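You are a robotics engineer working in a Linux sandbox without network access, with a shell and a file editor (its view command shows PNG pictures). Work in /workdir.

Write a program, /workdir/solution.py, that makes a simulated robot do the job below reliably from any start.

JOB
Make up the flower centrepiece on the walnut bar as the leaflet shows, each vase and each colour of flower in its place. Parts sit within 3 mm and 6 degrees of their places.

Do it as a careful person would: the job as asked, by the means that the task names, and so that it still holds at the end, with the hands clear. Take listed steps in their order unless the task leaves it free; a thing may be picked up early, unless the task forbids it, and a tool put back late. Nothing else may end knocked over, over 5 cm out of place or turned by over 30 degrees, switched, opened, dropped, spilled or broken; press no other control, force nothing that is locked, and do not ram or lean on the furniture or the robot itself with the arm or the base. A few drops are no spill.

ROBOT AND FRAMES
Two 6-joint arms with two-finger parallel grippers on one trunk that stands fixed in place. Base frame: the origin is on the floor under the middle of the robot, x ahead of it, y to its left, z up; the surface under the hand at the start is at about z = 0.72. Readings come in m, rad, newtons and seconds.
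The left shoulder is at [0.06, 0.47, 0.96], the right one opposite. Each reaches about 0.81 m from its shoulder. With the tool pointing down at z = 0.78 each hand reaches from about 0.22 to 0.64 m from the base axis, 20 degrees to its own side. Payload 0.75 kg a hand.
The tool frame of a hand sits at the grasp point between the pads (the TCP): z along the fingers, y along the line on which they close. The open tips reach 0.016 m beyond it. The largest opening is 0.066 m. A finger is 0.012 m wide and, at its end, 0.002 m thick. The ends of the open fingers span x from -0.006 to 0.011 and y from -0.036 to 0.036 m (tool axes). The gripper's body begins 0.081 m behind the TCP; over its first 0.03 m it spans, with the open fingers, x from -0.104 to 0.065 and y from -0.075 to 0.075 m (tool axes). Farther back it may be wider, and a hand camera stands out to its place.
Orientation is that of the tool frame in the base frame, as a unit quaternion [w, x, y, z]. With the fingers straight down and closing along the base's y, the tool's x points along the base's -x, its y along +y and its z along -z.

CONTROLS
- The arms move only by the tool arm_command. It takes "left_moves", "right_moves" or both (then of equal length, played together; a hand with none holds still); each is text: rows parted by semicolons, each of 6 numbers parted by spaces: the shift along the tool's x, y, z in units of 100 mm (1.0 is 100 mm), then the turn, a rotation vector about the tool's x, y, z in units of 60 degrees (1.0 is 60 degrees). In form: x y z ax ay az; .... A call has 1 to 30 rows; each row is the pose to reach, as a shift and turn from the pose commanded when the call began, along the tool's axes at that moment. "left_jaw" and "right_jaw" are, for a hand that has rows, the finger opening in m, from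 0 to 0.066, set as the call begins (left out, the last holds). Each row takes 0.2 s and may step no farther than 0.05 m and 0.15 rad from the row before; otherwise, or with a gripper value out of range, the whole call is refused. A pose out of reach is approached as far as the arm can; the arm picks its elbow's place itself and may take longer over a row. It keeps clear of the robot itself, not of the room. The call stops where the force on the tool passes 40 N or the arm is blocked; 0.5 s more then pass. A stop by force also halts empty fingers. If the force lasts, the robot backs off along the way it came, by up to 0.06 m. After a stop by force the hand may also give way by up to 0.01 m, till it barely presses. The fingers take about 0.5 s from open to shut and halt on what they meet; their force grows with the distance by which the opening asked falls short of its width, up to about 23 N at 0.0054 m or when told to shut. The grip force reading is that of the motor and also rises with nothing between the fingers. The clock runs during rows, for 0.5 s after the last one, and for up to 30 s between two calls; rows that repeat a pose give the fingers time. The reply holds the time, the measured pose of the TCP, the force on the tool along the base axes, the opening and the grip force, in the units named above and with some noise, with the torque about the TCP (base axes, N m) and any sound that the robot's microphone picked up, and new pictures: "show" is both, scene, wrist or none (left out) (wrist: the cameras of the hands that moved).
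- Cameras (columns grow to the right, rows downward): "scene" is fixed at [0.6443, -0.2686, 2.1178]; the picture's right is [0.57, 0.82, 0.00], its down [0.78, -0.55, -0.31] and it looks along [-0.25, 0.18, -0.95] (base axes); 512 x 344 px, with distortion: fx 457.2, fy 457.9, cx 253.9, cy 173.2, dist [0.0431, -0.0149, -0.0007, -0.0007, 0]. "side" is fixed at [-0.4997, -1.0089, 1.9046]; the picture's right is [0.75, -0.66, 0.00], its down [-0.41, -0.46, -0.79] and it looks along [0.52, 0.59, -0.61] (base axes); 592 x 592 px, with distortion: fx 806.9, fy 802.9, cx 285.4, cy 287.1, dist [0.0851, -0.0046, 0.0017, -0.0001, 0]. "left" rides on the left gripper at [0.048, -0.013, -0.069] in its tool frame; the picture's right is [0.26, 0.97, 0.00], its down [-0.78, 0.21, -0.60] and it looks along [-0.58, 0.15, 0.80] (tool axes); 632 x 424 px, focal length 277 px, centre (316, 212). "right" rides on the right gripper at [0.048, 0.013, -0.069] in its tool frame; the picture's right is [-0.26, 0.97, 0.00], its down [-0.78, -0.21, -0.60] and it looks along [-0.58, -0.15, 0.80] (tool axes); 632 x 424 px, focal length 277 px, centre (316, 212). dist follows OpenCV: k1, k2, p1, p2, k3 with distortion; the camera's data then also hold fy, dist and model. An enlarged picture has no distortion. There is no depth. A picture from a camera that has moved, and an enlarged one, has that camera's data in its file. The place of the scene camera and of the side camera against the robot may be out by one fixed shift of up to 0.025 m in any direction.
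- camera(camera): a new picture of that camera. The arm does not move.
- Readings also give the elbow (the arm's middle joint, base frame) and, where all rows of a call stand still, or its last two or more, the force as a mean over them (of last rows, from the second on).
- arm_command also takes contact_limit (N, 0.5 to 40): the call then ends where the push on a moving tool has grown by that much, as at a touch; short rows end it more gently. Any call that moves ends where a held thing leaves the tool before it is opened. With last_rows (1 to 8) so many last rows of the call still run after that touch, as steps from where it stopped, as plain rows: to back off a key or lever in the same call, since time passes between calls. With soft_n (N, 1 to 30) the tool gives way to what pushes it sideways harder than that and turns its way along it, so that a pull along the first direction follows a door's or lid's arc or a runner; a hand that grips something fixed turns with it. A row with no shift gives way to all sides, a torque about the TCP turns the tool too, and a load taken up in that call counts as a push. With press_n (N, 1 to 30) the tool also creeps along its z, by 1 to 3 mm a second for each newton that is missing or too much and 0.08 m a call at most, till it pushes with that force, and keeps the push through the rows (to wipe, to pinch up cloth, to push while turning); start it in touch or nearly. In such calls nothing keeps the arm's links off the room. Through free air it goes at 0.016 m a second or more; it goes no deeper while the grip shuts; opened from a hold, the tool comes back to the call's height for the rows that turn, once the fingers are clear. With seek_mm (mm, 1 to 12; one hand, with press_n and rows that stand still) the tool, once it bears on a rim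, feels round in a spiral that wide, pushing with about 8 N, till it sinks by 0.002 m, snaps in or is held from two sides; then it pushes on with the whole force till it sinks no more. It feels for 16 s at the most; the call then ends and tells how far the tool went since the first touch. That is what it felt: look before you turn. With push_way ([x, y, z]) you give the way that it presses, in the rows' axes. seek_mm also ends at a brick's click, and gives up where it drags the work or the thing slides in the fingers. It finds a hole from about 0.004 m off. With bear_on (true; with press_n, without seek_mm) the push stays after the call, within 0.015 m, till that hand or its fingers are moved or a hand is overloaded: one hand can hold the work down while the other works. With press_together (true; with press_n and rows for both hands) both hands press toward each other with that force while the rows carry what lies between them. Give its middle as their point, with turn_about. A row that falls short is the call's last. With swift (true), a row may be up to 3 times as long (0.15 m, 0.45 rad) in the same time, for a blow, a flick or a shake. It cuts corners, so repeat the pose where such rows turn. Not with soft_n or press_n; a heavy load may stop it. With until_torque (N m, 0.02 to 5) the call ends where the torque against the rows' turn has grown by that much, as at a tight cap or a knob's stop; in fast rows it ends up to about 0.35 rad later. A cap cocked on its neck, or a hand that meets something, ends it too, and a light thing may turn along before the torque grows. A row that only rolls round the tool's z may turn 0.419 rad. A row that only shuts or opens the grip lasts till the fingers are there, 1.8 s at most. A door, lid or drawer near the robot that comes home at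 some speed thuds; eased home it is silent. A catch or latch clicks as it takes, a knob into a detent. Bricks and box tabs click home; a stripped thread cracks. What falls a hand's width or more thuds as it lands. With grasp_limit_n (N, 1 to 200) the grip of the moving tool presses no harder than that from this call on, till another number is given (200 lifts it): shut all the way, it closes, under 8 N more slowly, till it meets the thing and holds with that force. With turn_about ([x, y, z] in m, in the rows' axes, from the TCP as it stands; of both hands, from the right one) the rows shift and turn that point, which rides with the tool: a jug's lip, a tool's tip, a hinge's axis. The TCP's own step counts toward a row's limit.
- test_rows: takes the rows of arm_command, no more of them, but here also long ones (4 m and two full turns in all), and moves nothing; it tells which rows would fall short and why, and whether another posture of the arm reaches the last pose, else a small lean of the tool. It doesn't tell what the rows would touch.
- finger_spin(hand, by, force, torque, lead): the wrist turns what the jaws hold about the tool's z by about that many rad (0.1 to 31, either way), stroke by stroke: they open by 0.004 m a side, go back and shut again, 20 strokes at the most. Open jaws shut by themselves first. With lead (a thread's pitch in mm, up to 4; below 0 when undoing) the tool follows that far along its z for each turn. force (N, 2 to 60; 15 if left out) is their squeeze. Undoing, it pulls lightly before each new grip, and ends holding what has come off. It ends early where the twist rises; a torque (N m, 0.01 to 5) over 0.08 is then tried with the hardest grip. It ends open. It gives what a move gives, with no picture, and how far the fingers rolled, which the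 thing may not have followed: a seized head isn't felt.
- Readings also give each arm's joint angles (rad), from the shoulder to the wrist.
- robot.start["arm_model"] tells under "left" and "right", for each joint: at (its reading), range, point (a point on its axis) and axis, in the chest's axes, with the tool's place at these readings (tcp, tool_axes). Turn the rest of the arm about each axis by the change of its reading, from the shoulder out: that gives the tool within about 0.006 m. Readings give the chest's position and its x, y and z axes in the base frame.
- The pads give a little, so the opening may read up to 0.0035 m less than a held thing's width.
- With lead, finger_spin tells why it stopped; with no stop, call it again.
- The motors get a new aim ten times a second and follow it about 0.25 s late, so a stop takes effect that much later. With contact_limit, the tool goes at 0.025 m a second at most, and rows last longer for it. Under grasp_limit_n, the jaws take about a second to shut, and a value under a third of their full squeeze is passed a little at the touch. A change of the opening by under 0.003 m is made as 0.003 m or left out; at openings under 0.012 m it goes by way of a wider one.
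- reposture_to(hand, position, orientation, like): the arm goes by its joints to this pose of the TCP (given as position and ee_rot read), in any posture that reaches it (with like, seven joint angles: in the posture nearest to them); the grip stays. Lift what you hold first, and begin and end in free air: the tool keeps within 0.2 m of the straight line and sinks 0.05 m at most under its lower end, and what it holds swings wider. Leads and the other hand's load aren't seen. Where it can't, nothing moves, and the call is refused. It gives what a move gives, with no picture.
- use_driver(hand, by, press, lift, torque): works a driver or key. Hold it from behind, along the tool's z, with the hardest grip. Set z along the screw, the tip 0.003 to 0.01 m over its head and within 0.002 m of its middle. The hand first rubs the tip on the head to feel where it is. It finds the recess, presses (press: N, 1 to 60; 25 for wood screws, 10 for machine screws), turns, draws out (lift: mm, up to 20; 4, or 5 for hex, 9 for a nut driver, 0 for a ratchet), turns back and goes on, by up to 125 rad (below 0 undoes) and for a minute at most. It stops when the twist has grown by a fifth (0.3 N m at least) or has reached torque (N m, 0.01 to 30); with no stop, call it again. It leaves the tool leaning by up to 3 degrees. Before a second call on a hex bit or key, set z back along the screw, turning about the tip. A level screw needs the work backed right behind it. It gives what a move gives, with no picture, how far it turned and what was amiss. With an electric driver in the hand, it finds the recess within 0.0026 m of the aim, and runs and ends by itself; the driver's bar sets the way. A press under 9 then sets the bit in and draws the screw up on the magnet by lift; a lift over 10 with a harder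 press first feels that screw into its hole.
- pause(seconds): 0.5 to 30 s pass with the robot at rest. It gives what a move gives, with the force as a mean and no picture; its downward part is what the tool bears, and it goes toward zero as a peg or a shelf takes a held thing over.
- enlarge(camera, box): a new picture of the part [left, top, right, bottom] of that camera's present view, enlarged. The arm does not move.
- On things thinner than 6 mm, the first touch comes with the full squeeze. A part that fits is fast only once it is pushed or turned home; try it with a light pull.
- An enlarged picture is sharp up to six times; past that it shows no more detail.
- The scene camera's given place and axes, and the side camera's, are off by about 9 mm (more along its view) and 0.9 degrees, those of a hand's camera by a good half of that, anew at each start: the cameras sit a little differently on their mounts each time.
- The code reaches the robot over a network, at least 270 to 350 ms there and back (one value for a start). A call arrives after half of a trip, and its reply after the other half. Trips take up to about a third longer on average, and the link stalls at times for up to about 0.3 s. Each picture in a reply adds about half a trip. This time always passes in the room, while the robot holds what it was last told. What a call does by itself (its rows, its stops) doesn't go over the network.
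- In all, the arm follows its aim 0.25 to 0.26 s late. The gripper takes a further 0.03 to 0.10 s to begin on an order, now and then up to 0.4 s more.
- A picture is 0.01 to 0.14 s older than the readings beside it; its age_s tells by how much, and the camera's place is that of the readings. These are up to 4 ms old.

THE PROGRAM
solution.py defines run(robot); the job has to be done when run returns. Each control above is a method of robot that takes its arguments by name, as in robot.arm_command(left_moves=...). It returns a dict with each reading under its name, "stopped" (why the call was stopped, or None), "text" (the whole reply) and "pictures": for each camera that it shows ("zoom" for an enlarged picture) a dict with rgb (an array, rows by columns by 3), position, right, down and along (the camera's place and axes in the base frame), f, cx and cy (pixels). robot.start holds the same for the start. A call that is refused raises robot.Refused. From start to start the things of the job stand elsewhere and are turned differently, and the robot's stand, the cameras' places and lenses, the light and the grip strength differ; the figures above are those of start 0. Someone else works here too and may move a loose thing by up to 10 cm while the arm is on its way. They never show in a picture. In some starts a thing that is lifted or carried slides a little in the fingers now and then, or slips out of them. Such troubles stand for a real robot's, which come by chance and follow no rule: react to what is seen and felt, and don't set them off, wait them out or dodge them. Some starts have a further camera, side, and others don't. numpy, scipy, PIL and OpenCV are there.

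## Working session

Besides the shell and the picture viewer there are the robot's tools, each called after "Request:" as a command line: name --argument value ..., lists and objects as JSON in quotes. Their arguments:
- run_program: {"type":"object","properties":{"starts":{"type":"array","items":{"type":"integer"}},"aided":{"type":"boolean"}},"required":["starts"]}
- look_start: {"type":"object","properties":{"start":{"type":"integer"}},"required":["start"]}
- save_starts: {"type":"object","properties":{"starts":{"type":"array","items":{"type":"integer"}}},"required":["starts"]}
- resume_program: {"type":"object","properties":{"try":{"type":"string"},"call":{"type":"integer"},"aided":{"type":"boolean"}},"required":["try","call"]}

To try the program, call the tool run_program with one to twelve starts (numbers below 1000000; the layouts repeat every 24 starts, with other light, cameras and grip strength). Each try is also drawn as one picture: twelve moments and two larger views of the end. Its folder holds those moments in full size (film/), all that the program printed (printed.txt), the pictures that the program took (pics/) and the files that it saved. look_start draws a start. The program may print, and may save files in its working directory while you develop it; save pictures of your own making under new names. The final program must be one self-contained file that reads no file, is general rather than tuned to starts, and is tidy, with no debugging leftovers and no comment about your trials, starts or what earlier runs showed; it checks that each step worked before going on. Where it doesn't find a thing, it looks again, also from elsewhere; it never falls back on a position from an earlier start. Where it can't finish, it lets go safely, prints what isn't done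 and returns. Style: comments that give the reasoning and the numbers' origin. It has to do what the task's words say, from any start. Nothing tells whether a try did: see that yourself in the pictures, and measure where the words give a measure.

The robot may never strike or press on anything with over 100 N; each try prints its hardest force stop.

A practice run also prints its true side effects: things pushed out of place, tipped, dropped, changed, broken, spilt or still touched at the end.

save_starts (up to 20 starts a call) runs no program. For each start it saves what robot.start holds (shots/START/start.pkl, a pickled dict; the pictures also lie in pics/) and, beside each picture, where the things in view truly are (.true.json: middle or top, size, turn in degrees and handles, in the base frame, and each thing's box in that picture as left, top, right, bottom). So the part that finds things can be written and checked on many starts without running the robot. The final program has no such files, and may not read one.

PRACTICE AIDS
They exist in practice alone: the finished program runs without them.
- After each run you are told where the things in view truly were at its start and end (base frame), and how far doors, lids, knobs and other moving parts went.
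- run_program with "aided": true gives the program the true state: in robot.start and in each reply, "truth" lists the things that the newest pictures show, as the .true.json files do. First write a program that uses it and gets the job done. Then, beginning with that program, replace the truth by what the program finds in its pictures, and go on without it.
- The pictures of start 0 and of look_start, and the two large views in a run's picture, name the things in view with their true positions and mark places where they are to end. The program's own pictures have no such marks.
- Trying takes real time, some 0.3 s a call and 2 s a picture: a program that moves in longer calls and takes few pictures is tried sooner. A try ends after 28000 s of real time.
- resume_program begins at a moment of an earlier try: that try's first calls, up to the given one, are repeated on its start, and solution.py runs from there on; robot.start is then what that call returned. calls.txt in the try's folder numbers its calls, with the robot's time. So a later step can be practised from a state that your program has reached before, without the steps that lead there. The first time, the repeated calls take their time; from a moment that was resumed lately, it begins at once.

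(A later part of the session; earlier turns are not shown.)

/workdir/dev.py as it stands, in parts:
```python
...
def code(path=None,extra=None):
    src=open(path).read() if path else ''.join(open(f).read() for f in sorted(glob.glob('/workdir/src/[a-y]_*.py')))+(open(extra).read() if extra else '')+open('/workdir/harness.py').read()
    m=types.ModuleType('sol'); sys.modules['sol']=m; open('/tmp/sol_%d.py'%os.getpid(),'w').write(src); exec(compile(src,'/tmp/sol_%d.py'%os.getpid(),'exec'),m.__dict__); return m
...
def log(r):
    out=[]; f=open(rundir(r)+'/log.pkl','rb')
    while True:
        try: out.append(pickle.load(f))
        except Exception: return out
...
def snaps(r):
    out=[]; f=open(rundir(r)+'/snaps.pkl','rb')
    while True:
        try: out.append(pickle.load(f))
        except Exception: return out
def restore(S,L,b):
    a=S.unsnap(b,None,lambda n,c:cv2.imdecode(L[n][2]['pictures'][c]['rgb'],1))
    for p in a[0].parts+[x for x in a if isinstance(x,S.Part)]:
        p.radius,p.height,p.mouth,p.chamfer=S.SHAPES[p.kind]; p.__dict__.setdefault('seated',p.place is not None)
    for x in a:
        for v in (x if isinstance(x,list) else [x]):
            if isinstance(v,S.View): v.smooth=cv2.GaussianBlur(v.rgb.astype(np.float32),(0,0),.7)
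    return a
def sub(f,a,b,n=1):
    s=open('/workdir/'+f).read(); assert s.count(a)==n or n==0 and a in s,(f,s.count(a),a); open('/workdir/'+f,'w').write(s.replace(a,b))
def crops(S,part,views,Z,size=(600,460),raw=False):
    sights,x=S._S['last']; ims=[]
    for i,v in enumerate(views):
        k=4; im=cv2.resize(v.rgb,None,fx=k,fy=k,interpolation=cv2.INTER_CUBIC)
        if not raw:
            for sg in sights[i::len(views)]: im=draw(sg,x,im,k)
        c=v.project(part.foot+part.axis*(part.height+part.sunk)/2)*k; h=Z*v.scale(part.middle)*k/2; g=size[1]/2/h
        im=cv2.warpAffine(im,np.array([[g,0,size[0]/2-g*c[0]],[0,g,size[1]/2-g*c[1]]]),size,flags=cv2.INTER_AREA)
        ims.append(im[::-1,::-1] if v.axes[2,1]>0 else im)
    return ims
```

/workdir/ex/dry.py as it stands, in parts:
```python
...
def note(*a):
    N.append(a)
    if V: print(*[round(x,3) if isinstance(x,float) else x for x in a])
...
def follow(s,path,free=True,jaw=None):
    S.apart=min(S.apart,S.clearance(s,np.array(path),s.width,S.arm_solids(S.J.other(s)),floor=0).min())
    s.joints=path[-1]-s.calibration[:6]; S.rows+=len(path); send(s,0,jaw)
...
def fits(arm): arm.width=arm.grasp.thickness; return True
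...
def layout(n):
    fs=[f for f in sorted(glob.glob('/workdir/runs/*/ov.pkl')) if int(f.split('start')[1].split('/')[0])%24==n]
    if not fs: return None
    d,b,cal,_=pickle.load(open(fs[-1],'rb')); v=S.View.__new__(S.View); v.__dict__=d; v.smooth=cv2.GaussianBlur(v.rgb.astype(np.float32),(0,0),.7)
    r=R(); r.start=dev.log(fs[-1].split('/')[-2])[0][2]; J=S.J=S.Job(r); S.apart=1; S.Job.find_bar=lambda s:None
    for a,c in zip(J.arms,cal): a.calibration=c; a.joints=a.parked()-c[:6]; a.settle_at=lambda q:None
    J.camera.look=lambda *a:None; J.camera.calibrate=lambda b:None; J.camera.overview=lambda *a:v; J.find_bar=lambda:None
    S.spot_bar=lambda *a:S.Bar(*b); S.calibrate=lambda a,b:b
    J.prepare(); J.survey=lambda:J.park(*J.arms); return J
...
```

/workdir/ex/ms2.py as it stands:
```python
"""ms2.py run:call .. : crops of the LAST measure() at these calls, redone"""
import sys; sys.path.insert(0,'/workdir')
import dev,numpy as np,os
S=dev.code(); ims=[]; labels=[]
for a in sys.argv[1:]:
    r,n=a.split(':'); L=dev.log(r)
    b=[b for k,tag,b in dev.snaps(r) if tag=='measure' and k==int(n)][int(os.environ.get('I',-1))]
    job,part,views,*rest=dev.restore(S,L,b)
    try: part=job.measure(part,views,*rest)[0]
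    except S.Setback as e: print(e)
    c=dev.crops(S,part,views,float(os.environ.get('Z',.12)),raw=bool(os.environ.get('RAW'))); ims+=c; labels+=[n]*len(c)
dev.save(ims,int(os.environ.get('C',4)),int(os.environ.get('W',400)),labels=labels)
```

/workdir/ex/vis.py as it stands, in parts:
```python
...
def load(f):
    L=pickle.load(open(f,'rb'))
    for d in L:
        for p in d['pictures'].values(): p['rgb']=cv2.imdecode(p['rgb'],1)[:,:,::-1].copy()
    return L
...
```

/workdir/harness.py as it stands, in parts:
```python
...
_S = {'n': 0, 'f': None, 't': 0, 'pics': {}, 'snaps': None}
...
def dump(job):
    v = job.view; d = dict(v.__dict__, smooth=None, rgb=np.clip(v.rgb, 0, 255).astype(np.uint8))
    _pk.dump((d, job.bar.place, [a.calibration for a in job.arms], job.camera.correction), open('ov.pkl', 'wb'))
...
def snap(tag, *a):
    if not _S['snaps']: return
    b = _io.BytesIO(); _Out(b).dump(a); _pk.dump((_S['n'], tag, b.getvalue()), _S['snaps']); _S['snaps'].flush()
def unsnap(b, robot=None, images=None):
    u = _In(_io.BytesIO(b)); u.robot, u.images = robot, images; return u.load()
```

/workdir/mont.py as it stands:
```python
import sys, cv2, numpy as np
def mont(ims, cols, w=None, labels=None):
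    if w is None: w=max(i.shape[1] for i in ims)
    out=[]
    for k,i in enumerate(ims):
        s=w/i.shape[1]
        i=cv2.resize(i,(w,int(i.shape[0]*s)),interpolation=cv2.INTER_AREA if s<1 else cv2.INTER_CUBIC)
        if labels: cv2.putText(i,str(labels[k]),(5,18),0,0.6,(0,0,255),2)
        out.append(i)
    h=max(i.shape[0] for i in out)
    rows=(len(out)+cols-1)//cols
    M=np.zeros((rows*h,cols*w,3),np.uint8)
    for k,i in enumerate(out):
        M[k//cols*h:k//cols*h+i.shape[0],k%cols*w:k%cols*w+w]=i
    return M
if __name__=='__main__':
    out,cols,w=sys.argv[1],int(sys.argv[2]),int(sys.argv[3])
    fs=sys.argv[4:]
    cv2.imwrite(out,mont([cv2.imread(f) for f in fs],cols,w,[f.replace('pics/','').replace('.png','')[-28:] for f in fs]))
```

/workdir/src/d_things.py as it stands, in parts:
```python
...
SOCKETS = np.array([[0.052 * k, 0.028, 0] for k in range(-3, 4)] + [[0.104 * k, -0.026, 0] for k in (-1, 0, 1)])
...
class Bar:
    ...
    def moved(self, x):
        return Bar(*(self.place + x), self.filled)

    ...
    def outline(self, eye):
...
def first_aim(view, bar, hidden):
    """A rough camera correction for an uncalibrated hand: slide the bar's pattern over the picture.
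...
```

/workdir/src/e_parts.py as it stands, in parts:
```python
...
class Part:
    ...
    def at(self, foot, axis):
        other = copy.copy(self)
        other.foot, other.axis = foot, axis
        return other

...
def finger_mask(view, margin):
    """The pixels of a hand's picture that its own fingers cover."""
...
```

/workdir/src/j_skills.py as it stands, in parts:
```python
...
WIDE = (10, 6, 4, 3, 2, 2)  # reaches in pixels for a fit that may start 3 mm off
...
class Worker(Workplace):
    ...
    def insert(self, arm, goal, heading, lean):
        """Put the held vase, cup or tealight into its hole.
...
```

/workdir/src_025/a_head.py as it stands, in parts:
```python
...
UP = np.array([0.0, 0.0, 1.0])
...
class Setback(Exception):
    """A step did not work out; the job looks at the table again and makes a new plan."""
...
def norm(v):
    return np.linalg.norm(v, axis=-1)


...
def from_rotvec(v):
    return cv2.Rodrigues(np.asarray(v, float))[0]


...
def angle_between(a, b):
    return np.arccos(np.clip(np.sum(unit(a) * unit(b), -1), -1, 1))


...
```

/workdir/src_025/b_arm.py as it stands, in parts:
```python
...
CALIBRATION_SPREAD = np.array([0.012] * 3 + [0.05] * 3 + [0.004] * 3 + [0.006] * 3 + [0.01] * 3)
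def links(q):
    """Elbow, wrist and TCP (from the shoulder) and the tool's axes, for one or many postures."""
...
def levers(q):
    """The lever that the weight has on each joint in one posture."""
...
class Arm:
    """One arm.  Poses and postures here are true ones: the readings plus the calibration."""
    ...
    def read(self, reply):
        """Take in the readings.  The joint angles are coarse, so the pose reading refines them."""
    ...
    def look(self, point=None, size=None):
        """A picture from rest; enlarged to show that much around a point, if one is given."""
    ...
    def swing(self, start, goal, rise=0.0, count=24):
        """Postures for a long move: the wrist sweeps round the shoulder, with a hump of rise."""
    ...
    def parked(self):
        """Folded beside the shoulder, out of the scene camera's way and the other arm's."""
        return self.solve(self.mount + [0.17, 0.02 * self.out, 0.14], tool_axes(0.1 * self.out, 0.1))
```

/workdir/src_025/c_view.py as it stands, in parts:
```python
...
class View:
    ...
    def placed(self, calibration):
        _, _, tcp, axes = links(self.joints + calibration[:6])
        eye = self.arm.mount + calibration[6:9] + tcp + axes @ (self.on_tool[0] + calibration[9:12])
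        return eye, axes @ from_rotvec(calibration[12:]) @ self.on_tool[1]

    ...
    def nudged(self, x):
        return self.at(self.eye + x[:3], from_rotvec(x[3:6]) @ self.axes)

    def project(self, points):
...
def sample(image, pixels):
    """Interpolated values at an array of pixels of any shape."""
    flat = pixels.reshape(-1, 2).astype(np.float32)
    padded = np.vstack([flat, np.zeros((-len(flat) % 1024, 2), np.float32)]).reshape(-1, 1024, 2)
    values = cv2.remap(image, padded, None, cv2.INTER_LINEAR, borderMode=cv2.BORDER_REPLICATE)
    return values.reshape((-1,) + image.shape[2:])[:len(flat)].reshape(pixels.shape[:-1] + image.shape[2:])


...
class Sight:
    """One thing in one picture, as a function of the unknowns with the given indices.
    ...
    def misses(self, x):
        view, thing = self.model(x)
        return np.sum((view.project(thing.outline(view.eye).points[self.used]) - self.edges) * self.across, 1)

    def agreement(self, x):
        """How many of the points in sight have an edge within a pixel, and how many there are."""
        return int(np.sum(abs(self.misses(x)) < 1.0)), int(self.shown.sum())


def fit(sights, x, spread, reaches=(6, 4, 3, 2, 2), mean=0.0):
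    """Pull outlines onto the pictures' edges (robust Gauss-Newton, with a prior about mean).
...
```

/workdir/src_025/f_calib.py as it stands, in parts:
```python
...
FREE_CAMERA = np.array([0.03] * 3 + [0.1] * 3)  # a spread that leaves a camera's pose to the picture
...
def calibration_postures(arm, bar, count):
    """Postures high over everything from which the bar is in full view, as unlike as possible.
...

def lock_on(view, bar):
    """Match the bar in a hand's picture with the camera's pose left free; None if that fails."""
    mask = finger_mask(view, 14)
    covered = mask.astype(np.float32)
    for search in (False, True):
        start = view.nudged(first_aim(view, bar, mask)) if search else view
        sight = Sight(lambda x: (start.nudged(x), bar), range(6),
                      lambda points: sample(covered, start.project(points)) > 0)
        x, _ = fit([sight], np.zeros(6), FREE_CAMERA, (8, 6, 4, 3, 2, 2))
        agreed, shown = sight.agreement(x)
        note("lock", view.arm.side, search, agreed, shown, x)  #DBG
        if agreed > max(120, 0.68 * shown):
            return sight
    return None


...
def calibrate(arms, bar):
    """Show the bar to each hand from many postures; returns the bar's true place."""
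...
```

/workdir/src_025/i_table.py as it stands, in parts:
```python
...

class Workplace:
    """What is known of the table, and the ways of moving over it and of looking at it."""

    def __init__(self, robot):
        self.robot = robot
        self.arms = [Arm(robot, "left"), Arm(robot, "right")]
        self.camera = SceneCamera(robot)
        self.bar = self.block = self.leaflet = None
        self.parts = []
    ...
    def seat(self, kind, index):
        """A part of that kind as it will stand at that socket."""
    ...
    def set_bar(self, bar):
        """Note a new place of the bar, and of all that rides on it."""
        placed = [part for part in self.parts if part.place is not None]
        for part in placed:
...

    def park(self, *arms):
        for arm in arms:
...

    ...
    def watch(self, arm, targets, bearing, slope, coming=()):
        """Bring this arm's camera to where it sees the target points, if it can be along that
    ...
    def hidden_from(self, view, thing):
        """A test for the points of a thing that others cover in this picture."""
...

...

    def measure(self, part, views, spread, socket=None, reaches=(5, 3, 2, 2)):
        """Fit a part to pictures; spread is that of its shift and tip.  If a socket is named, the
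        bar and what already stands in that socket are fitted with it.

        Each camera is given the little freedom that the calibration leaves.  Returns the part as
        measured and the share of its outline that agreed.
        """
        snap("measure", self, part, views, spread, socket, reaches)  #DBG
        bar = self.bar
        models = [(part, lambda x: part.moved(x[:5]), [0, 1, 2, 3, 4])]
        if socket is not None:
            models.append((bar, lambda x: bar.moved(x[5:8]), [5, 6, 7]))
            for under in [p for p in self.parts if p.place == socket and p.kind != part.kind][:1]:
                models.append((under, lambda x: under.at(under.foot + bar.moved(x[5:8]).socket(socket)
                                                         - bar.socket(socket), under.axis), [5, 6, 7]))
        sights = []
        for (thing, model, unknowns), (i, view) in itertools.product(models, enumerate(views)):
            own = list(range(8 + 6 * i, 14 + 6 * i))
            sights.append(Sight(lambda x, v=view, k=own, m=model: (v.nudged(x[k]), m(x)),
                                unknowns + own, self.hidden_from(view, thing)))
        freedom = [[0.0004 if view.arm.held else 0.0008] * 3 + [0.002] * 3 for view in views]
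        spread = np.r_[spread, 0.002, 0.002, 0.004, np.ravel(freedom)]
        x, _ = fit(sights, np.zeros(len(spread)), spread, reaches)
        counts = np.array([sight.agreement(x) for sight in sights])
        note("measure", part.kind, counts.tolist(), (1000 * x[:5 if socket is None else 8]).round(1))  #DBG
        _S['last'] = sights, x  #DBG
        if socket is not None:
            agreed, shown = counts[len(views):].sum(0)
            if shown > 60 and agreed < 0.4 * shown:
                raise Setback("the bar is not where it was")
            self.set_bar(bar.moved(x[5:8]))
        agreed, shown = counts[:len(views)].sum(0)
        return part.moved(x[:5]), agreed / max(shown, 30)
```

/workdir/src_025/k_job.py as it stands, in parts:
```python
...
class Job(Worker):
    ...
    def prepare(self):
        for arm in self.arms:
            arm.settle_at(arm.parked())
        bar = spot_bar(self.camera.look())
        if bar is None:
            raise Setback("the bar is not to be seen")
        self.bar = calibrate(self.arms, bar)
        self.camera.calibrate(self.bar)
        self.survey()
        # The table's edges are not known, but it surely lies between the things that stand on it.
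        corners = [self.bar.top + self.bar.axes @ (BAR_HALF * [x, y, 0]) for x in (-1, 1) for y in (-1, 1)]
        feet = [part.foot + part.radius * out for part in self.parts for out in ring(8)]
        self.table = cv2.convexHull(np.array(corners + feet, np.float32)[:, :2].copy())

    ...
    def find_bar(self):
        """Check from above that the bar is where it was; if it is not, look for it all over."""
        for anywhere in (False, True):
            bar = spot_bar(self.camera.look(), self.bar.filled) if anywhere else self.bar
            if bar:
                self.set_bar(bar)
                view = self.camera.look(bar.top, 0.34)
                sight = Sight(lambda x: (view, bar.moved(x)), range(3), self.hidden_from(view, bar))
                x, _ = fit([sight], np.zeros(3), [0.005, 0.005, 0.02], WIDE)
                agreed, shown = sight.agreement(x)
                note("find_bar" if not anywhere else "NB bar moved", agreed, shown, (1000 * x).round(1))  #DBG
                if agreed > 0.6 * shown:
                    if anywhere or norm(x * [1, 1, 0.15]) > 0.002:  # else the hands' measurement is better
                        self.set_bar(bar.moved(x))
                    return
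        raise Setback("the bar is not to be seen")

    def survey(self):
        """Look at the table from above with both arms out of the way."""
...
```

View /workdir/v/m.png

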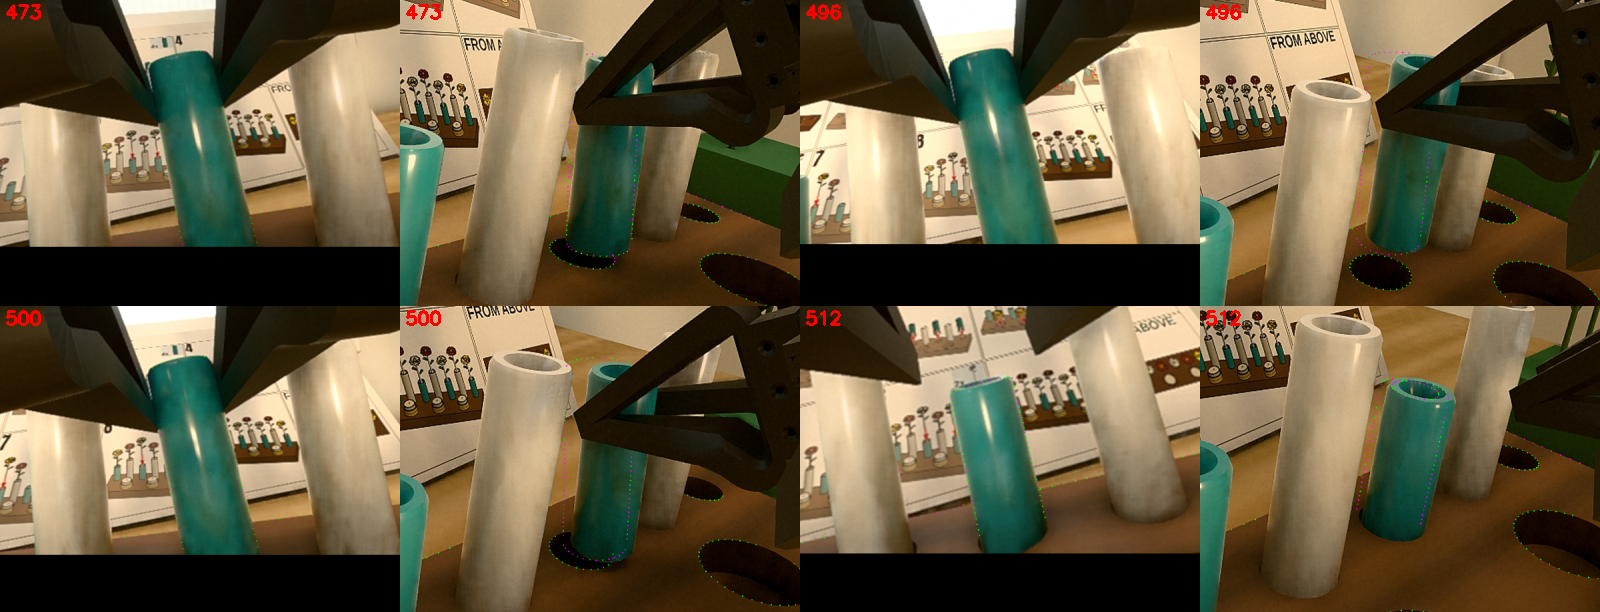

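```bash
cd /workdir && cat > ex/g1.py <<'E'
"""global refit of the calibration on working pictures, with and without load terms"""
import sys; sys.path.insert(0,'/workdir')
import dev,numpy as np,pickle
S=dev.code(); r=sys.argv[1]; L=dev.log(r); SN=dev.snaps(r)
rows=[]; seen=[]; b0=None
for k,tag,b in SN:
    if tag!='measure': continue
    J,part,views,spread,socket,_=S.unsnap(b); b0=b0 or J.bar
    if socket is None or k>int(sys.argv[2]): continue
    new=[i for i,v in enumerate(views) if not any(s==v.arm.side and abs(q-v.joints).max()<.08 for s,q in seen)]
    if not new: continue
    J,part,views,*_=dev.restore(S,L,b); J.set_bar(S.Bar(*b0.place))
    for i in new:
        v=views[i]; seen.append((v.arm.side,v.joints))
        things=[J.bar]+[p for p in J.parts if p.seated and p.kind in('tall','short','cup')]
        ss=[S.Sight(lambda x,t=t,v=v:(v.nudged(x),t),range(6),J.hidden_from(v,t)) for t in things]
        x,C=S.fit(ss,np.zeros(6),[.003]*3+[.01]*3,(12,8,6,4,3,2,2)); c=np.sum([s.agreement(x) for s in ss],0)
        if c[0]>80 and c[0]>.75*c[1]:
            P=np.vstack([s.model(x)[1].outline(v.nudged(x).eye).points[s.used] for s in ss]); E=np.vstack([s.edges for s in ss]); A=np.vstack([s.across for s in ss])
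            w=v.nudged(x); ok=abs(np.sum((w.project(P)-E)*A,1))<1
            rows.append((k,v.arm.side,v.joints,v.on_tool,v.focal,v.centre,P[ok],E[ok],A[ok],v.arm.calibration,v.arm.mount))
pickle.dump(rows,open('/tmp/g1_%s.pkl'%r,'wb')); print(r,len(rows))
E
export OMP_NUM_THREADS=1; (python3 ex/g1.py 025_start35 455; python3 ex/g1.py 025_start27 2000 ) & (python3 ex/g1.py 025_start24 2000; python3 ex/g1.py 025_start32 2200); wait
```

```text
025_start35 24
025_start27 68
025_start24 66
025_start32 81
```

```bash
cd /workdir && cat > ex/g2.py <<'E'
import sys; sys.path.insert(0,'/workdir')
import dev,numpy as np,pickle
from scipy.optimize import least_squares
S=dev.code()
def res(row,dq,cal):
    k,side,q,on,f,c,P,E,A,_,mount=row
    _,_,tcp,axes=S.links(q+cal[:6]+dq); eye=mount+cal[6:9]+tcp+axes@(on[0]+cal[9:12]); R=axes@S.from_rotvec(cal[12:])@on[1]
    d=(P-eye)@R; px=d[:,:2]/d[:,2:]*f+c
    return np.sum((px-E)*A,1)*d[:,2]/f[0]*1000   # mm
for r in sys.argv[1:]:
  rows=pickle.load(open('/tmp/g1_025_start%s.pkl'%r,'rb'))
  for side in ('left','right'):
    R=[x for x in rows if x[1]==side]; c0=R[0][9]; lev=[S.levers(x[2]+c0[:6]) for x in R]
    rms=lambda x,f:np.array([np.sqrt(np.mean(res(row,f(x,l),c0+x[:15])**2)) for row,l in zip(R,lev)])
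    e=rms(np.zeros(15),lambda x,l:0); print(r,side,len(R),'as is %.2f max %.2f'%(e.mean(),e.max()))
    for name,n,f in (('refit',0,lambda x,l:0),('linear',4,lambda x,l:np.r_[0,x[15:19],0]*l),('tanh',4,lambda x,l:np.r_[0,x[15:19],0]*np.tanh(l/.02)*.1)):
        s=least_squares(lambda x:np.r_[np.concatenate([res(row,f(x,l),c0+x[:15])[::3] for row,l in zip(R,lev)]),x[:15]/S.CALIBRATION_SPREAD*2,x[15:]/.1],np.zeros(15+n))
        e=rms(s.x,f); print('   ',name,'%.2f max %.2f'%(e.mean(),e.max()),s.x[15:].round(3),(1000*s.x[:6]).round(0))
E
python3 ex/g2.py 35 27 24 32
```

```text
35 left 14 as is 0.48 max 0.66
    refit 0.22 max 0.32 [] [ 2.  3. -1. -1.  1.  2.]
    linear 0.22 max 0.33 [ 0.005 -0.     0.002  0.006] [ 2. -1. -0. -1.  1.  1.]
    tanh 0.22 max 0.33 [ 0.027 -0.019 -0.009 -0.003] [ 2.  1. -1. -1.  2.  1.]
35 right 10 as is 1.01 max 2.52
    refit 0.27 max 0.37 [] [-2. -3.  8.  3. -3. -2.]
    linear 0.28 max 0.36 [-0.001 -0.003 -0.014 -0.004] [-2. -1.  7.  3. -3. -2.]
    tanh 0.27 max 0.36 [-0.022  0.059  0.     0.001] [-2. -1.  2.  3. -3. -2.]
27 left 31 as is 0.62 max 1.47
    refit 0.37 max 0.63 [] [ 3. -3.  2.  1.  1.  2.]
    linear 0.37 max 0.64 [-0.001 -0.     0.016 -0.002] [ 3. -2.  2.  0.  1.  2.]
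    tanh 0.37 max 0.63 [-0.024  0.013 -0.    -0.002] [ 3. -1.  0.  0.  1.  2.]
27 right 37 as is 0.55 max 0.97
    refit 0.40 max 0.57 [] [ 0.  7. -2.  1.  1.  1.]
    linear 0.40 max 0.57 [-0.002 -0.002 -0.004 -0.009] [ 0. 10. -3.  1.  2.  1.]
    tanh 0.41 max 0.58 [ 0.054 -0.014  0.001 -0.003] [ 0.  2. -1.  1.  2.  1.]
24 left 28 as is 0.50 max 0.84
    refit 0.41 max 0.76 [] [ 1. -1.  2.  0. -1.  1.]
    linear 0.39 max 0.70 [-0.002 -0.006 -0.024 -0.007] [ 1.  2.  2.  0. -1.  1.]
    tanh 0.40 max 0.74 [-0.011  0.018 -0.005 -0.002] [ 1. -0.  1.  0. -1.  1.]
24 right 38 as is 0.77 max 1.44
    refit 0.57 max 0.77 [] [ 2.  6.  2.  1. -1.  1.]
    linear 0.52 max 0.80 [-0.009 -0.023  0.003  0.006] [ 2. 18.  3.  1.  2.  1.]
    tanh 0.57 max 0.78 [ 0.046  0.016  0.007 -0.001] [ 2.  2.  1.  1. -1.  1.]
32 left 40 as is 0.67 max 1.16
    refit 0.53 max 1.04 [] [ 3.  3. -1.  1. -2.  1.]
    linear 0.51 max 1.22 [ 0.006 -0.015  0.009 -0.   ] [ 2. -5.  8.  1. -1.  1.]
    tanh 0.53 max 1.13 [0.021 0.001 0.009 0.002] [ 3.  1.  0.  1. -2.  2.]
32 right 41 as is 0.45 max 0.90
    refit 0.39 max 0.85 [] [-2.  1. -3.  0.  1. -3.]
    linear 0.37 max 0.85 [-0.003 -0.009 -0.028 -0.018] [-2.  6. -4.  0.  3. -3.]
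    tanh 0.38 max 0.85 [ 0.008 -0.019 -0.003 -0.005] [-2.  0. -1.  0.  1. -3.]
```

```bash
cd /workdir && grep -E "lock|calibrated" runs/025_start35/notes.txt | cut -c1-330; grep -h calibrated runs/025*/notes.txt | cut -c1-50; python3 - <<'E'
import pickle,numpy as np,dev
S=dev.code()
import sys; sys.argv=['x']; exec(open('ex/g2.py').read().split('for r in sys.argv')[0])
rows=pickle.load(open('/tmp/g1_025_start35.pkl','rb'))
for row in rows:
    if row[1]=='right': print(row[0],row[2].round(2),len(row[6]),'%.2f'%np.sqrt(np.mean(res(row,0,row[9])**2)))
E
```

```text
[5 13s] lock left False 161 420 [ 0.0054  0.0111 -0.0169 -0.0401 -0.0035 -0.0094]
[5 13s] lock left True 439 443 [ 0.0433  0.0092 -0.0114 -0.0395  0.1579 -0.0061]
[7 19s] lock left False 379 406 [-0.0007 -0.0017 -0.001  -0.0009 -0.0031 -0.0077]
[9 24s] lock left False 133 135 [ 0.0014  0.0001 -0.0005 -0.0068  0.0064 -0.0055]
[11 30s] lock left False 457 481 [ 0.0013  0.0017 -0.0001 -0.0009  0.0017 -0.0013]
[13 36s] lock left False 316 316 [ 0.0003  0.0018 -0.0009 -0.006   0.0044 -0.0021]
[15 41s] lock left False 382 391 [ 0.0026 -0.0001  0.0021 -0.0015  0.0037 -0.0009]
[17 47s] lock left False 352 385 [ 0.0039  0.0009  0.0009 -0.0016  0.0123 -0.0009]
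[19 52s] lock left False 343 343 [ 0.0018  0.0004  0.0017  0.0002  0.0061 -0.002 ]
[21 57s] lock left False 416 427 [ 0.001   0.      0.0019  0.0008  0.0069 -0.0014]
[23 63s] lock left False 481 481 [ 0.0026  0.0005  0.0017 -0.0011  0.0069 -0.0008]
[26 75s] lock right False 108 478 [ 0.0449  0.0595  0.0575 -0.1469  0.194  -0.0617]
[26 75s] lock right True 477 488 [ 0.006  -0.0135  0.0054  0.0296  0.0297  0.0254]
[28 80s] lock right False 440 456 [ 0.0026 -0.0027  0.0013  0.0123 -0.0004  0.011 ]
[30 85s] lock right False 212 213 [-0.0005 -0.0007  0.0002  0.0021  0.0035  0.0027]
[32 90s] lock right False 409 465 [ 0.0011 -0.001  -0.0001  0.0024  0.0018 -0.0015]
[34 95s] lock right False 400 401 [-0.002  -0.0004  0.0001  0.0027  0.0032 -0.0013]
[36 100s] lock right False 479 488 [ 0.0003 -0.0017  0.0008  0.0073  0.003   0.0041]
[38 105s] lock right False 373 377 [ 0.003  -0.0036 -0.0007  0.0096  0.0049 -0.0013]
[40 110s] lock right False 333 359 [ 0.002  -0.0031 -0.0005  0.0057  0.0062  0.0046]
[42 115s] lock right False 417 427 [-0.0004 -0.0001 -0.0011 -0.0009 -0.0033  0.0014]
[44 120s] lock right False 464 480 [-0.0013 -0.0009 -0.0004 -0.0057 -0.0005  0.0012]
[45 127s] calibrated 7494 7962 0.2243 [ 0.0056 -0.0073 -0.0026 -0.0286  0.0124  0.0509 -0.0024  0.0023 -0.0043  0.0017  0.0023  0.0055  0.0121 -0.0064 -0.001  -0.0333 -0.0044 -0.0005  0.0814  0.0551 -0.0308  0.0036 -0.0019  0.0026
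[46 122s] calibrated 6436 6753 0.2817 [ 0.0247 -0.
[45 129s] calibrated 7524 7725 0.2084 [ 0.0043  0.
[45 115s] calibrated 7681 7971 0.1438 [-0.0031  0.
[45 123s] calibrated 7939 8381 0.2477 [-0.0264  0.
[46 121s] calibrated 7004 7390 0.2254 [ 0.0118 -0.
[45 122s] calibrated 8017 8203 0.2019 [ 0.004  -0.
[45 116s] calibrated 7390 7566 0.1713 [ 0.0153  0.
[45 119s] calibrated 7680 7839 0.1548 [ 0.0104  0.
[45 124s] calibrated 7513 7606 0.1580 [-0.0088  0.
[45 127s] calibrated 7494 7962 0.2243 [ 0.0056 -0.
[45 121s] calibrated 6750 7234 0.2703 [-0.0011  0.
[45 113s] calibrated 7694 7891 0.1603 [ 0.0038 -0.
75 [ 0.72  0.68  1.52  1.06  0.37 -1.44] 87 1.26
125 [ 0.51  0.53  1.8   1.23  0.55 -1.85] 188 1.13
212 [ 0.7   0.68  1.25 -0.09  1.02  0.07] 128 0.49
223 [ 0.71  0.63  1.46 -0.1   0.73  0.08] 110 0.60
228 [ 0.71  0.49  1.49 -0.09  0.83  0.08] 141 0.48
250 [ 1.22  0.75  1.28 -1.04  0.66  1.47] 124 0.95
296 [ 1.02  0.18  2.09 -0.7   0.29  0.91] 202 1.22
313 [ 1.1   0.21  2.36 -2.44  0.44  2.69] 180 2.52
378 [ 0.86  0.19  1.9  -0.08  0.51  0.04] 194 0.64
449 [ 1.07  0.83  1.55 -1.66  0.91  2.27] 112 0.83
```

```bash
cd /workdir && python3 - <<'E'
import dev
s=open('src/f_calib.py').read()
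a=s.index('def lock_on'); 
s=s[:a]+'''class Calibration:
    """Both arms' calibrations (15 numbers each) and the bar's place (3), fitted to pictures of the bar."""

    def __init__(self, arms, bar):
        self.arms, self.first_guess = arms, bar
        self.x, self.sights = np.zeros(33), []

    @property
    def bar(self):
        return self.first_guess.moved(self.x[30:])

    def add(self, view, hidden=None):
        """Match the bar with the camera's pose left free, and keep the picture if that works."""
        bar, mask = self.bar, finger_mask(view, 14)
        covered = mask.astype(np.float32)
        for search in (False, True):
            start = view.nudged(first_aim(view, bar, mask)) if search else view
            sight = Sight(lambda x: (start.nudged(x), bar), range(6),
                          hidden or (lambda points: sample(covered, start.project(points)) > 0))
            x, _ = fit([sight], np.zeros(6), FREE_CAMERA, (8, 6, 4, 3, 2, 2))
            agreed, shown = sight.agreement(x)
            note("lock", view.arm.side, search, agreed, shown, x)  #DBG
            if agreed > max(120, 0.68 * shown):
                own = 15 * self.arms.index(view.arm) + np.arange(15)
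                sight.model = lambda x: (view.at(*view.placed(x[own])), self.first_guess.moved(x[30:]))
                sight.unknowns = list(own) + [30, 31, 32]
                self.sights.append(sight)
                self.adjust((0, 0))
                return True
        return False

    def adjust(self, reaches):
        self.x, _ = fit(self.sights, self.x, np.r_[CALIBRATION_SPREAD, CALIBRATION_SPREAD, 0.02, 0.02, 0.03], reaches)
        for i, arm in enumerate(self.arms):
            arm.calibration = self.x[15 * i:15 * i + 15]

    def settle(self):
        """Match all pictures anew; returns the bar's true place."""
        self.adjust((0, 2, 2))
        agreed, shown = np.sum([sight.agreement(self.x) for sight in self.sights], 0)
        note("calibrated", agreed, shown, np.median(abs(np.concatenate([s.misses(self.x) for s in self.sights]))), (1000 * self.x).round())  #DBG
        if agreed < 0.6 * shown:
            raise Setback("the pictures of the bar do not agree")
        return self.bar

    def from_above(self):
        """Show the bar to each hand from postures that are safe while nothing else is known."""
        for arm in self.arms:
            kept = 0
            for q in calibration_postures(arm, self.bar, 9):
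                arm.follow(arm.swing(arm.q, q, count=int(abs(q - arm.q).max() / 0.15) + 3))
                kept += self.add(arm.look())
            arm.follow(arm.swing(arm.q, arm.parked()))
            if kept < 6:
                raise Setback("too few pictures of the bar to calibrate on")
        return self.settle()
'''
open('src/f_calib.py','w').write(s)
dev.sub('src/k_job.py','''        self.bar = calibrate(self.arms, bar)
        self.camera.calibrate(self.bar)
        self.survey()
''','''        calibration = Calibration(self.arms, bar)
        self.bar = calibration.from_above()
        self.camera.calibrate(self.bar)
        self.survey()
        # Now that the obstacles are known, add the low and rolled postures that the work will need.
        sockets = np.array([self.bar.socket(index) + 0.003 * UP for index in range(len(SOCKETS))])
        for arm in self.arms:
            bearing = np.arctan2(*(self.bar.top - arm.shoulder)[1::-1])
            for aside, slope in ((-1.4, 0.8), (-0.9, 0.35), (0, 0.35), (0.9, 0.35), (1.4, 0.8)):
                view = self.watch(arm, sockets, bearing + aside * arm.out, slope)
                calibration.add(view, self.hidden_from(view, self.bar))
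            self.park(arm)
        self.bar = calibration.settle()
        self.camera.calibrate(self.bar)
''')
dev.sub('src/k_job.py','''                sight = Sight(lambda x: (view, bar.moved(x)), range(3), self.hidden_from(view, bar))
                x, _ = fit([sight], np.zeros(3), [0.005, 0.005, 0.02], WIDE)
                agreed, shown = sight.agreement(x)
''','''                sight, fits = Sight(lambda x: (view, bar.moved(x)), range(3), self.hidden_from(view, bar)), []
                for reaches in ((2, 2), WIDE):
                    x, _ = fit([sight], np.zeros(3), [0.005, 0.005, 0.02], reaches)
                    fits.append(sight.agreement(x) + (x,))
                agreed, shown, x = max(fits, key=lambda f: f[0])
''')
dev.sub('ex/dry.py',"S.spot_bar=lambda *a:S.Bar(*b); S.calibrate=lambda a,b:b","S.spot_bar=lambda *a:S.Bar(*b); S.Calibration.from_above=S.Calibration.settle=lambda s:s.first_guess; S.Calibration.add=lambda s,*a:None; J.hidden_from=lambda *a:None")
E
cat > /tmp/a.py <<'E'
import sys; sys.path.insert(0,'/workdir/ex'); sys.path.insert(0,'/workdir')
import dry,numpy as np
S=dry.S
S.Arm.look=lambda s,*a:print('   ',s.side,s.q.round(2),[(round(a[2],2),a[3],a[4].round().tolist()) for a in dry.N if a[0]=='watch'][-1])
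for n in (11,22,3): print(n); dry.layout(n)
E
python3 /tmp/a.py
```

```text
11
    left [-0.55  0.76  0.83 -0.29  1.44  1.21] (np.float64(0.5), np.float64(0.33), [31.0, 46.0])
    left [-0.4   1.05  0.81 -0.8   1.33  1.73] (np.float64(0.69), np.float64(0.26), [-8.0, 20.0])
    left [-0.61  0.5   1.91 -1.41  0.42  1.87] (np.float64(0.71), np.float64(0.26), [-19.0, 20.0])
    left [-1.17  0.49  2.    1.92  0.56 -2.38] (np.float64(0.5), np.float64(0.26), [-31.0, 20.0])
    left [-1.24  0.7   0.93  0.51  1.35 -1.31] (np.float64(0.52), np.float64(0.33), [-30.0, 46.0])
    right [ 0.57  0.95  0.77  0.32  1.39 -1.51] (np.float64(0.6), np.float64(0.21), [-11.0, 46.0])
    right [ 0.37  0.89  1.21  0.87  1.13 -1.9 ] (np.float64(0.65), np.float64(0.21), [7.0, 20.0])
    right [ 0.62  0.62  1.84  1.61  0.36 -2.01] (np.float64(0.58), np.float64(0.17), [19.0, 20.0])
    right [ 1.23  0.67  1.74 -1.43  0.86  2.22] (np.float64(0.7), np.float64(0.21), [11.0, 20.0])
    right [ 1.12  0.6   1.31 -0.55  1.09  1.41] (np.float64(0.64), np.float64(0.26), [29.0, 46.0])
22
    left [-0.58  0.7   0.73 -0.28  1.27  0.58] (np.float64(0.0), np.float64(0.42), [61.0, 46.0])
    left [-0.4   0.8   1.27 -1.21  0.77  1.71] (np.float64(0.59), np.float64(0.33), [22.0, 20.0])
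    left [-0.5   0.66  1.55 -1.47  0.52  1.85] (np.float64(0.64), np.float64(0.33), [-20.0, 20.0])
    left [-1.08  1.01  0.95  1.11  0.74 -1.51] (np.float64(0.57), np.float64(0.26), [-21.0, 20.0])
    left [-1.06  0.9   0.74  0.56  1.05 -0.97] (np.float64(0.16), np.float64(0.33), [-50.0, 36.0])
    right [ 0.25  0.9   0.58  0.29  1.54 -1.17] (np.float64(0.45), np.float64(0.33), [-31.0, 46.0])
    right [ 0.21  0.65  1.64  1.14  0.62 -1.75] (np.float64(0.69), np.float64(0.26), [-22.0, 20.0])
    right [ 0.3   0.57  1.81  1.35  0.41 -1.79] (np.float64(0.74), np.float64(0.26), [19.0, 20.0])
    right [ 1.    0.76  1.47 -1.28  0.91  2.  ] (np.float64(0.64), np.float64(0.26), [11.0, 20.0])
    right [ 0.79  0.78  0.98 -0.47  1.1   1.1 ] (np.float64(0.54), np.float64(0.26), [40.0, 46.0])
3
    left [-0.56  0.86  0.65 -0.29  1.51  1.18] (np.float64(0.5), np.float64(0.33), [31.0, 46.0])
    left [-0.53  0.63  1.67 -1.15  0.62  1.77] (np.float64(0.69), np.float64(0.26), [22.0, 20.0])
    left [-0.62  0.55  1.83 -1.37  0.41  1.81] (np.float64(0.74), np.float64(0.26), [-19.0, 20.0])
    left [-1.26  0.63  1.74  1.53  0.71 -2.15] (np.float64(0.59), np.float64(0.26), [-21.0, 20.0])
    left [-1.15  0.92  0.72  0.49  1.31 -1.23] (np.float64(0.64), np.float64(0.26), [-29.0, 46.0])
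    right [ 0.38  0.67  0.99  0.31  1.44 -1.46] (np.float64(0.58), np.float64(0.33), [-21.0, 46.0])
    right [ 0.45  0.73  1.59  1.14  0.7  -1.87] (np.float64(0.69), np.float64(0.17), [-12.0, 20.0])
    right [ 0.5   0.34  2.02  0.97  0.41 -1.44] (np.float64(0.6), np.float64(0.26), [19.0, 28.0])
    right [ 1.21  0.51  1.77 -1.14  0.85  1.95] (np.float64(0.52), np.float64(0.26), [11.0, 28.0])
    right [ 1.12  0.67  0.99 -0.31  1.44  1.46] (np.float64(0.61), np.float64(0.33), [19.0, 46.0])
```

```bash
cd /workdir && python3 - <<'E'
import dev
s=open('src/i_table.py').read()
a=s.index('    def measure(self')
s=s[:a]+'''    def measure(self, part, views, spread, socket=None, reaches=(5, 3, 2, 2)):
        """Fit a part to pictures; spread is that of its shift and tip.  If a socket is named, the
        bar and the vases and cups that stand near that socket are fitted with it.

        Each camera is given the little freedom that the calibration leaves.
        """
        snap("measure", self, part, views, spread, socket, reaches)  #DBG
        bar = self.bar
        models = [(part, lambda x: part.moved(x[:5]), [0, 1, 2, 3, 4])]
        if socket is not None:
            models.append((bar, lambda x: bar.moved(x[5:8]), [5, 6, 7]))
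            for near in self.parts:
                if (near.seated and near.mouth and near.name is not part.name
                        and norm(SOCKETS[near.place] - SOCKETS[socket]) < 0.06):
                    models.append((near, lambda x, p=near: p.at(p.foot + bar.moved(x[5:8]).socket(p.place)
                                                                - bar.socket(p.place), p.axis), [5, 6, 7]))
        sights = []
        for (thing, model, unknowns), (i, view) in itertools.product(models, enumerate(views)):
            own = list(range(8 + 6 * i, 14 + 6 * i))
            sights.append(Sight(lambda x, v=view, k=own, m=model: (v.nudged(x[k]), m(x)),
                                unknowns + own, self.hidden_from(view, thing)))
        spread = np.r_[spread, 0.002, 0.002, 0.004, ([0.0007] * 3 + [0.002] * 3) * len(views)]
        x, covariance = fit(sights, np.zeros(len(spread)), spread, reaches)
        agreed, shown = np.array([sight.agreement(x) for sight in sights]).reshape(len(models), len(views), 2).T
        note("measure", part.kind, np.stack([agreed[:, 0], shown[:, 0]], 1).tolist(), np.stack([agreed[:, 1:].sum(1), shown[:, 1:].sum(1)], 1).tolist(), (1000 * x[:5 if socket is None else 8]).round(1))  #DBG
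        _S['last'] = sights, x, agreed, shown  #DBG
        if socket is not None:
            if shown[:, 1:].sum() > 60 and agreed[:, 1:].sum() < 0.4 * shown[:, 1:].sum():
                raise Setback("the bar is not where it was")
            self.set_bar(bar.moved(x[5:8]))
        # A pose that suits one picture only is wrong, however much of the part that one shows.
        share = min(agreed[:, 0].sum() / max(shown[:, 0].sum(), 30), np.min((agreed + 6) / (shown + 6), 0)[0] + 0.1)
        return Measured(part.moved(x[:5]), share, np.sqrt(np.linalg.eigvalsh(covariance[3:5, 3:5])[-1]))
'''
s=s.replace('''class Workplace:''','''# A part as measured, the share of its outline that agreed, and the doubt that is left of its tilt.
Measured = collections.namedtuple("Measured", "part share doubt")


class Workplace:''')
open('src/i_table.py','w').write(s)
dev.sub('dev.py',"sights,x=S._S['last']","sights,x=S._S['last'][:2]")
E
cat > ex/m3.py <<'E'
"""redo the last measure of each call (held or judged) and tabulate against the truth"""
import sys; sys.path.insert(0,'/workdir')
import dev,numpy as np,pickle,time
S=dev.code(); S.note=lambda *a:None; out=[]
for r in sys.argv[1:]:
    L=dev.log(r); SN=[s for s in dev.snaps(r) if s[1]=='measure']
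    for i,(k,tag,b) in enumerate(SN):
        J,part,views,spread,socket,reaches=S.unsnap(b)
        if socket is None or any(a.held for a in J.arms) or (i+1<len(SN) and SN[i+1][0]==k and S.unsnap(SN[i+1][2])[1].kind==part.kind): continue
        J,part,views,*_=dev.restore(S,L,b); t=time.time()
        try: m=J.measure(part,views,spread,socket,reaches)
        except S.Setback: print(r,k,'bar!'); continue
        a,n=S._S['last'][2:]
        T=[x for j in range(k-6,k+1) for x in L[j][2].get('truth',[]) if 'bar' not in x['name'] and S.norm(np.array(x['centre'])-m.part.middle)<.02]
        out.append((r,k,part.kind,socket,a,n,m.share,m.doubt,np.degrees(S.angle_between(m.part.axis,S.UP)),1000*(m.part.foot-J.seat(part.kind,socket).foot),T[-1]['tilt'] if T else -1,time.time()-t))
pickle.dump(out,open('/tmp/m3_%s.pkl'%sys.argv[1],'wb'))
E
export OMP_NUM_THREADS=1; python3 ex/m3.py 025_start24 025_start27 025_start29 025_start35 & python3 ex/m3.py 025_start32 025_start31 025_start37; wait
python3 - <<'E'
import pickle,numpy as np
o=pickle.load(open('/tmp/m3_025_start24.pkl','rb'))+pickle.load(open('/tmp/m3_025_start32.pkl','rb'))
for kind in ('tall','short','cup','tealight','flower'):
    q=[x for x in o if x[2]==kind]; print(kind,len(q),'share',np.percentile([x[6] for x in q],[0,5,20,50]).round(2),'doubt',np.degrees(np.percentile([x[7] for x in q],[50,80,95,100])).round(2),'t %.2f'%np.mean([x[-1] for x in q]))
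    for r,k,_,s,a,n,sh,d,tilt,off,tt,t in q:
        bad=(abs(tilt-tt-.5)>1.5 and tt>=0) if kind=='flower' else (tilt>3 or np.linalg.norm(off)>2)
        if bad or sh<.65 or kind=='flower' and d>.012: print('   ',r[-2:],k,s,list(zip(a[:,0].tolist(),n[:,0].tolist())),'%.2f d%.1f tilt %.1f/%d'%(sh,np.degrees(d),tilt,tt),off.round(1),'BAD' if bad else '')
E
```

```text
025_start27 816 bar!
025_start32 1489 bar!
025_start32 1625 bar!
025_start32 1731 bar!
025_start32 1827 bar!
025_start31 1682 bar!
tall 57 share [0.68 0.8  0.85 0.9 ] doubt [0.2  0.26 0.28 0.33] t 0.39
short 77 share [0.69 0.72 0.79 0.84] doubt [0.31 0.43 0.69 0.85] t 0.38
    35 400 2 [(76, 101), (64, 96)] 0.71 d0.4 tilt 2.9/0 [2.4 0.1 0.1] BAD
cup 61 share [0.31 0.48 0.77 0.84] doubt [0.26 0.43 1.37 2.35] t 0.37
    24 1434 9 [(0, 0), (14, 22)] 0.47 d2.4 tilt 0.4/-1 [ 1.1  0.6 -1.1] 
    27 1474 9 [(62, 68), (9, 34)] 0.47 d0.4 tilt 0.7/0 [0.8 1.6 0.2] 
    35 630 7 [(52, 106), (99, 110)] 0.62 d0.2 tilt 0.6/0 [ 1.4 -0.2  3.4] BAD
    32 1629 8 [(41, 100), (24, 36)] 0.48 d0.4 tilt 9.9/-1 [ 0.1 -1.6  5.1] BAD
    32 1831 8 [(36, 106), (12, 49)] 0.31 d0.4 tilt 13.0/-1 [ 0.8 -2.4  8. ] BAD
    32 2134 9 [(64, 68), (15, 17)] 0.93 d0.4 tilt 0.7/-1 [0.1 0.7 2.1] BAD
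    31 1337 7 [(33, 107), (12, 38)] 0.31 d0.5 tilt 12.5/-1 [ 1.2 -2.9  9.1] BAD
    31 1341 8 [(63, 68), (3, 10)] 0.66 d0.4 tilt 0.4/-1 [-0.4  1.9  1.6] BAD
tealight 48 share [0.62 0.7  0.77 0.83] doubt [0.34 0.42 0.67 0.77] t 0.39
    27 1556 7 [(26, 51), (34, 45)] 0.62 d0.3 tilt 1.2/-1 [-0.5  0.1  0.3] 
flower 152 share [0.38 0.74 0.84 0.9 ] doubt [0.36 0.58 2.24 2.82] t 0.53
    24 1418 5 [(36, 44), (8, 14)] 0.76 d0.6 tilt 9.7/3 [ 9.7 -8.1  1.1] BAD
    24 1422 6 [(1, 5), (42, 50)] 0.74 d2.4 tilt 5.0/5 [-0.8  0.1  0.3] 
    24 1563 5 [(75, 78), (64, 68)] 0.95 d0.3 tilt 3.9/5 [ 0.6 -0.1  0.5] BAD
    27 1145 6 [(44, 44), (46, 50)] 0.96 d1.5 tilt 7.3/8 [-0.3  2.8  0. ] 
    27 1286 0 [(49, 50), (5, 9)] 0.83 d1.5 tilt 9.0/4 [12.1 -4.2  0.1] BAD
    27 1306 5 [(33, 40), (9, 9)] 0.86 d2.3 tilt 2.5/2 [ 2.8 -2.   0.4] 
    27 1438 0 [(40, 44), (0, 0)] 0.91 d2.8 tilt 6.7/3 [ 5.7 -1.   0.4] BAD
    27 1458 5 [(37, 39), (6, 6)] 0.96 d2.6 tilt 4.0/4 [ 1.5 -1.1  0.1] 
    27 1462 6 [(8, 8), (45, 50)] 0.91 d0.7 tilt 3.2/3 [-0.7 -0.5 -0.2] 
    27 1528 0 [(44, 44), (4, 9)] 0.77 d0.8 tilt 8.3/4 [11.2 -3.2  1.2] BAD
    27 1548 5 [(37, 39), (8, 8)] 0.96 d2.4 tilt 3.9/4 [ 1.3 -0.8  0.1] 
    27 1616 0 [(45, 47), (4, 22)] 0.46 d1.0 tilt 1.1/2 [ 2.2 -3.1  0. ] 
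    27 1636 5 [(37, 39), (9, 9)] 0.96 d2.3 tilt 3.7/4 [ 0.5  0.2 -0.1] 
    29 1049 5 [(37, 60), (23, 64)] 0.48 d0.5 tilt 8.5/17 [5.2 0.2 2.5] BAD
    29 1057 5 [(17, 66), (39, 82)] 0.38 d0.5 tilt 10.2/-1 [ 6.5 -1.2  1.8] 
    29 1065 5 [(24, 68), (37, 86)] 0.40 d0.5 tilt 7.6/-1 [6.8 2.7 1.3] 
    32 1301 6 [(41, 44), (55, 66)] 0.87 d1.5 tilt 4.6/3 [ 2.8 -1.3  0.5] 
    32 1465 1 [(60, 68), (10, 11)] 0.89 d2.2 tilt 6.4/7 [-1.  -2.7  0.3] 
    32 1481 5 [(46, 54), (34, 39)] 0.86 d0.9 tilt 3.0/3 [ 1.3 -1.2  0.2] 
    32 1601 1 [(57, 68), (10, 21)] 0.69 d1.9 tilt 3.0/4 [ 7.2 -5.5  0.1] BAD
    32 1707 1 [(34, 35), (17, 18)] 0.96 d1.7 tilt 1.6/4 [ 3.6 -4.1  0. ] BAD
    32 1723 5 [(19, 23), (33, 41)] 0.81 d0.7 tilt 3.8/3 [0.1 0.2 0.1] 
    32 1803 1 [(41, 43), (13, 13)] 0.96 d2.1 tilt 1.3/3 [ 4.3 -4.2  0. ] BAD
    32 1819 5 [(22, 41), (40, 45)] 0.70 d0.6 tilt 11.8/4 [15.6 -7.9  2.6] BAD
    32 2102 1 [(33, 35), (15, 15)] 0.96 d1.9 tilt 1.5/4 [ 3.  -2.   0.1] BAD
    32 2118 5 [(18, 22), (40, 43)] 0.89 d0.7 tilt 2.2/3 [ 2.3 -0.2  0.1] 
    31 1309 0 [(28, 44), (24, 25)] 0.75 d0.7 tilt 3.9/4 [-0.7  0.3  0.1] 
    31 1313 1 [(62, 68), (0, 0)] 0.91 d2.8 tilt 4.2/4 [ 1.6 -0.4 -0.5] 
    31 1329 5 [(20, 22), (24, 33)] 0.80 d1.0 tilt 2.5/3 [ 1.7 -1.4  0.1] 
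    31 1643 1 [(29, 38), (55, 59)] 0.87 d0.7 tilt 3.7/4 [ 1.1  0.  -0.5] 
    31 1658 1 [(62, 68), (3, 3)] 0.92 d2.7 tilt 3.7/4 [ 0.5 -0.3 -0. ] 
    31 1674 5 [(19, 22), (23, 34)] 0.75 d1.0 tilt 4.1/3 [0.  0.6 0.1] 
```

```bash
cd /workdir && I=0 W=400 Z=.13 python3 ex/ms2.py 025_start27:816 025_start32:1489 025_start31:1682 025_start32:1629 025_start31:1337 025_start27:1474
```

```text
[0 0s] measure tealight [[49, 51], [40, 51]] [[106, 220], [52, 179]] [-2.2  0.   0.7  8.1 -8.5 -0.7 -1.1  2. ]
the bar is not where it was
[0 0s] measure cup [[50, 68], [12, 17]] [[34, 61], [46, 116]] [  0.5   0.7  -0.4   1.6 -19.7  -0.6   0.   -1.8]
[0 0s] measure cup [[26, 68], [1, 14]] [[24, 61], [34, 128]] [ -0.    1.1   0.2  -8.7 -66.9  -0.1  -0.4   1.6]
the bar is not where it was
[0 0s] measure cup [[24, 68], [2, 6]] [[69, 83], [66, 140]] [-0.1  0.1  0.4  7.   0.9 -0.   0.2 -1.1]
[0 0s] measure cup [[41, 68], [1, 16]] [[50, 62], [27, 118]] [ -1.5   0.8   1.2  12.9 -18.5  -0.1   0.4   3.8]
[0 0s] measure cup [[42, 69], [22, 30]] [[59, 64], [83, 94]] [ 0.2  0.4 -0.3 20.3 22.5  0.2 -0.2 -1.9]
```

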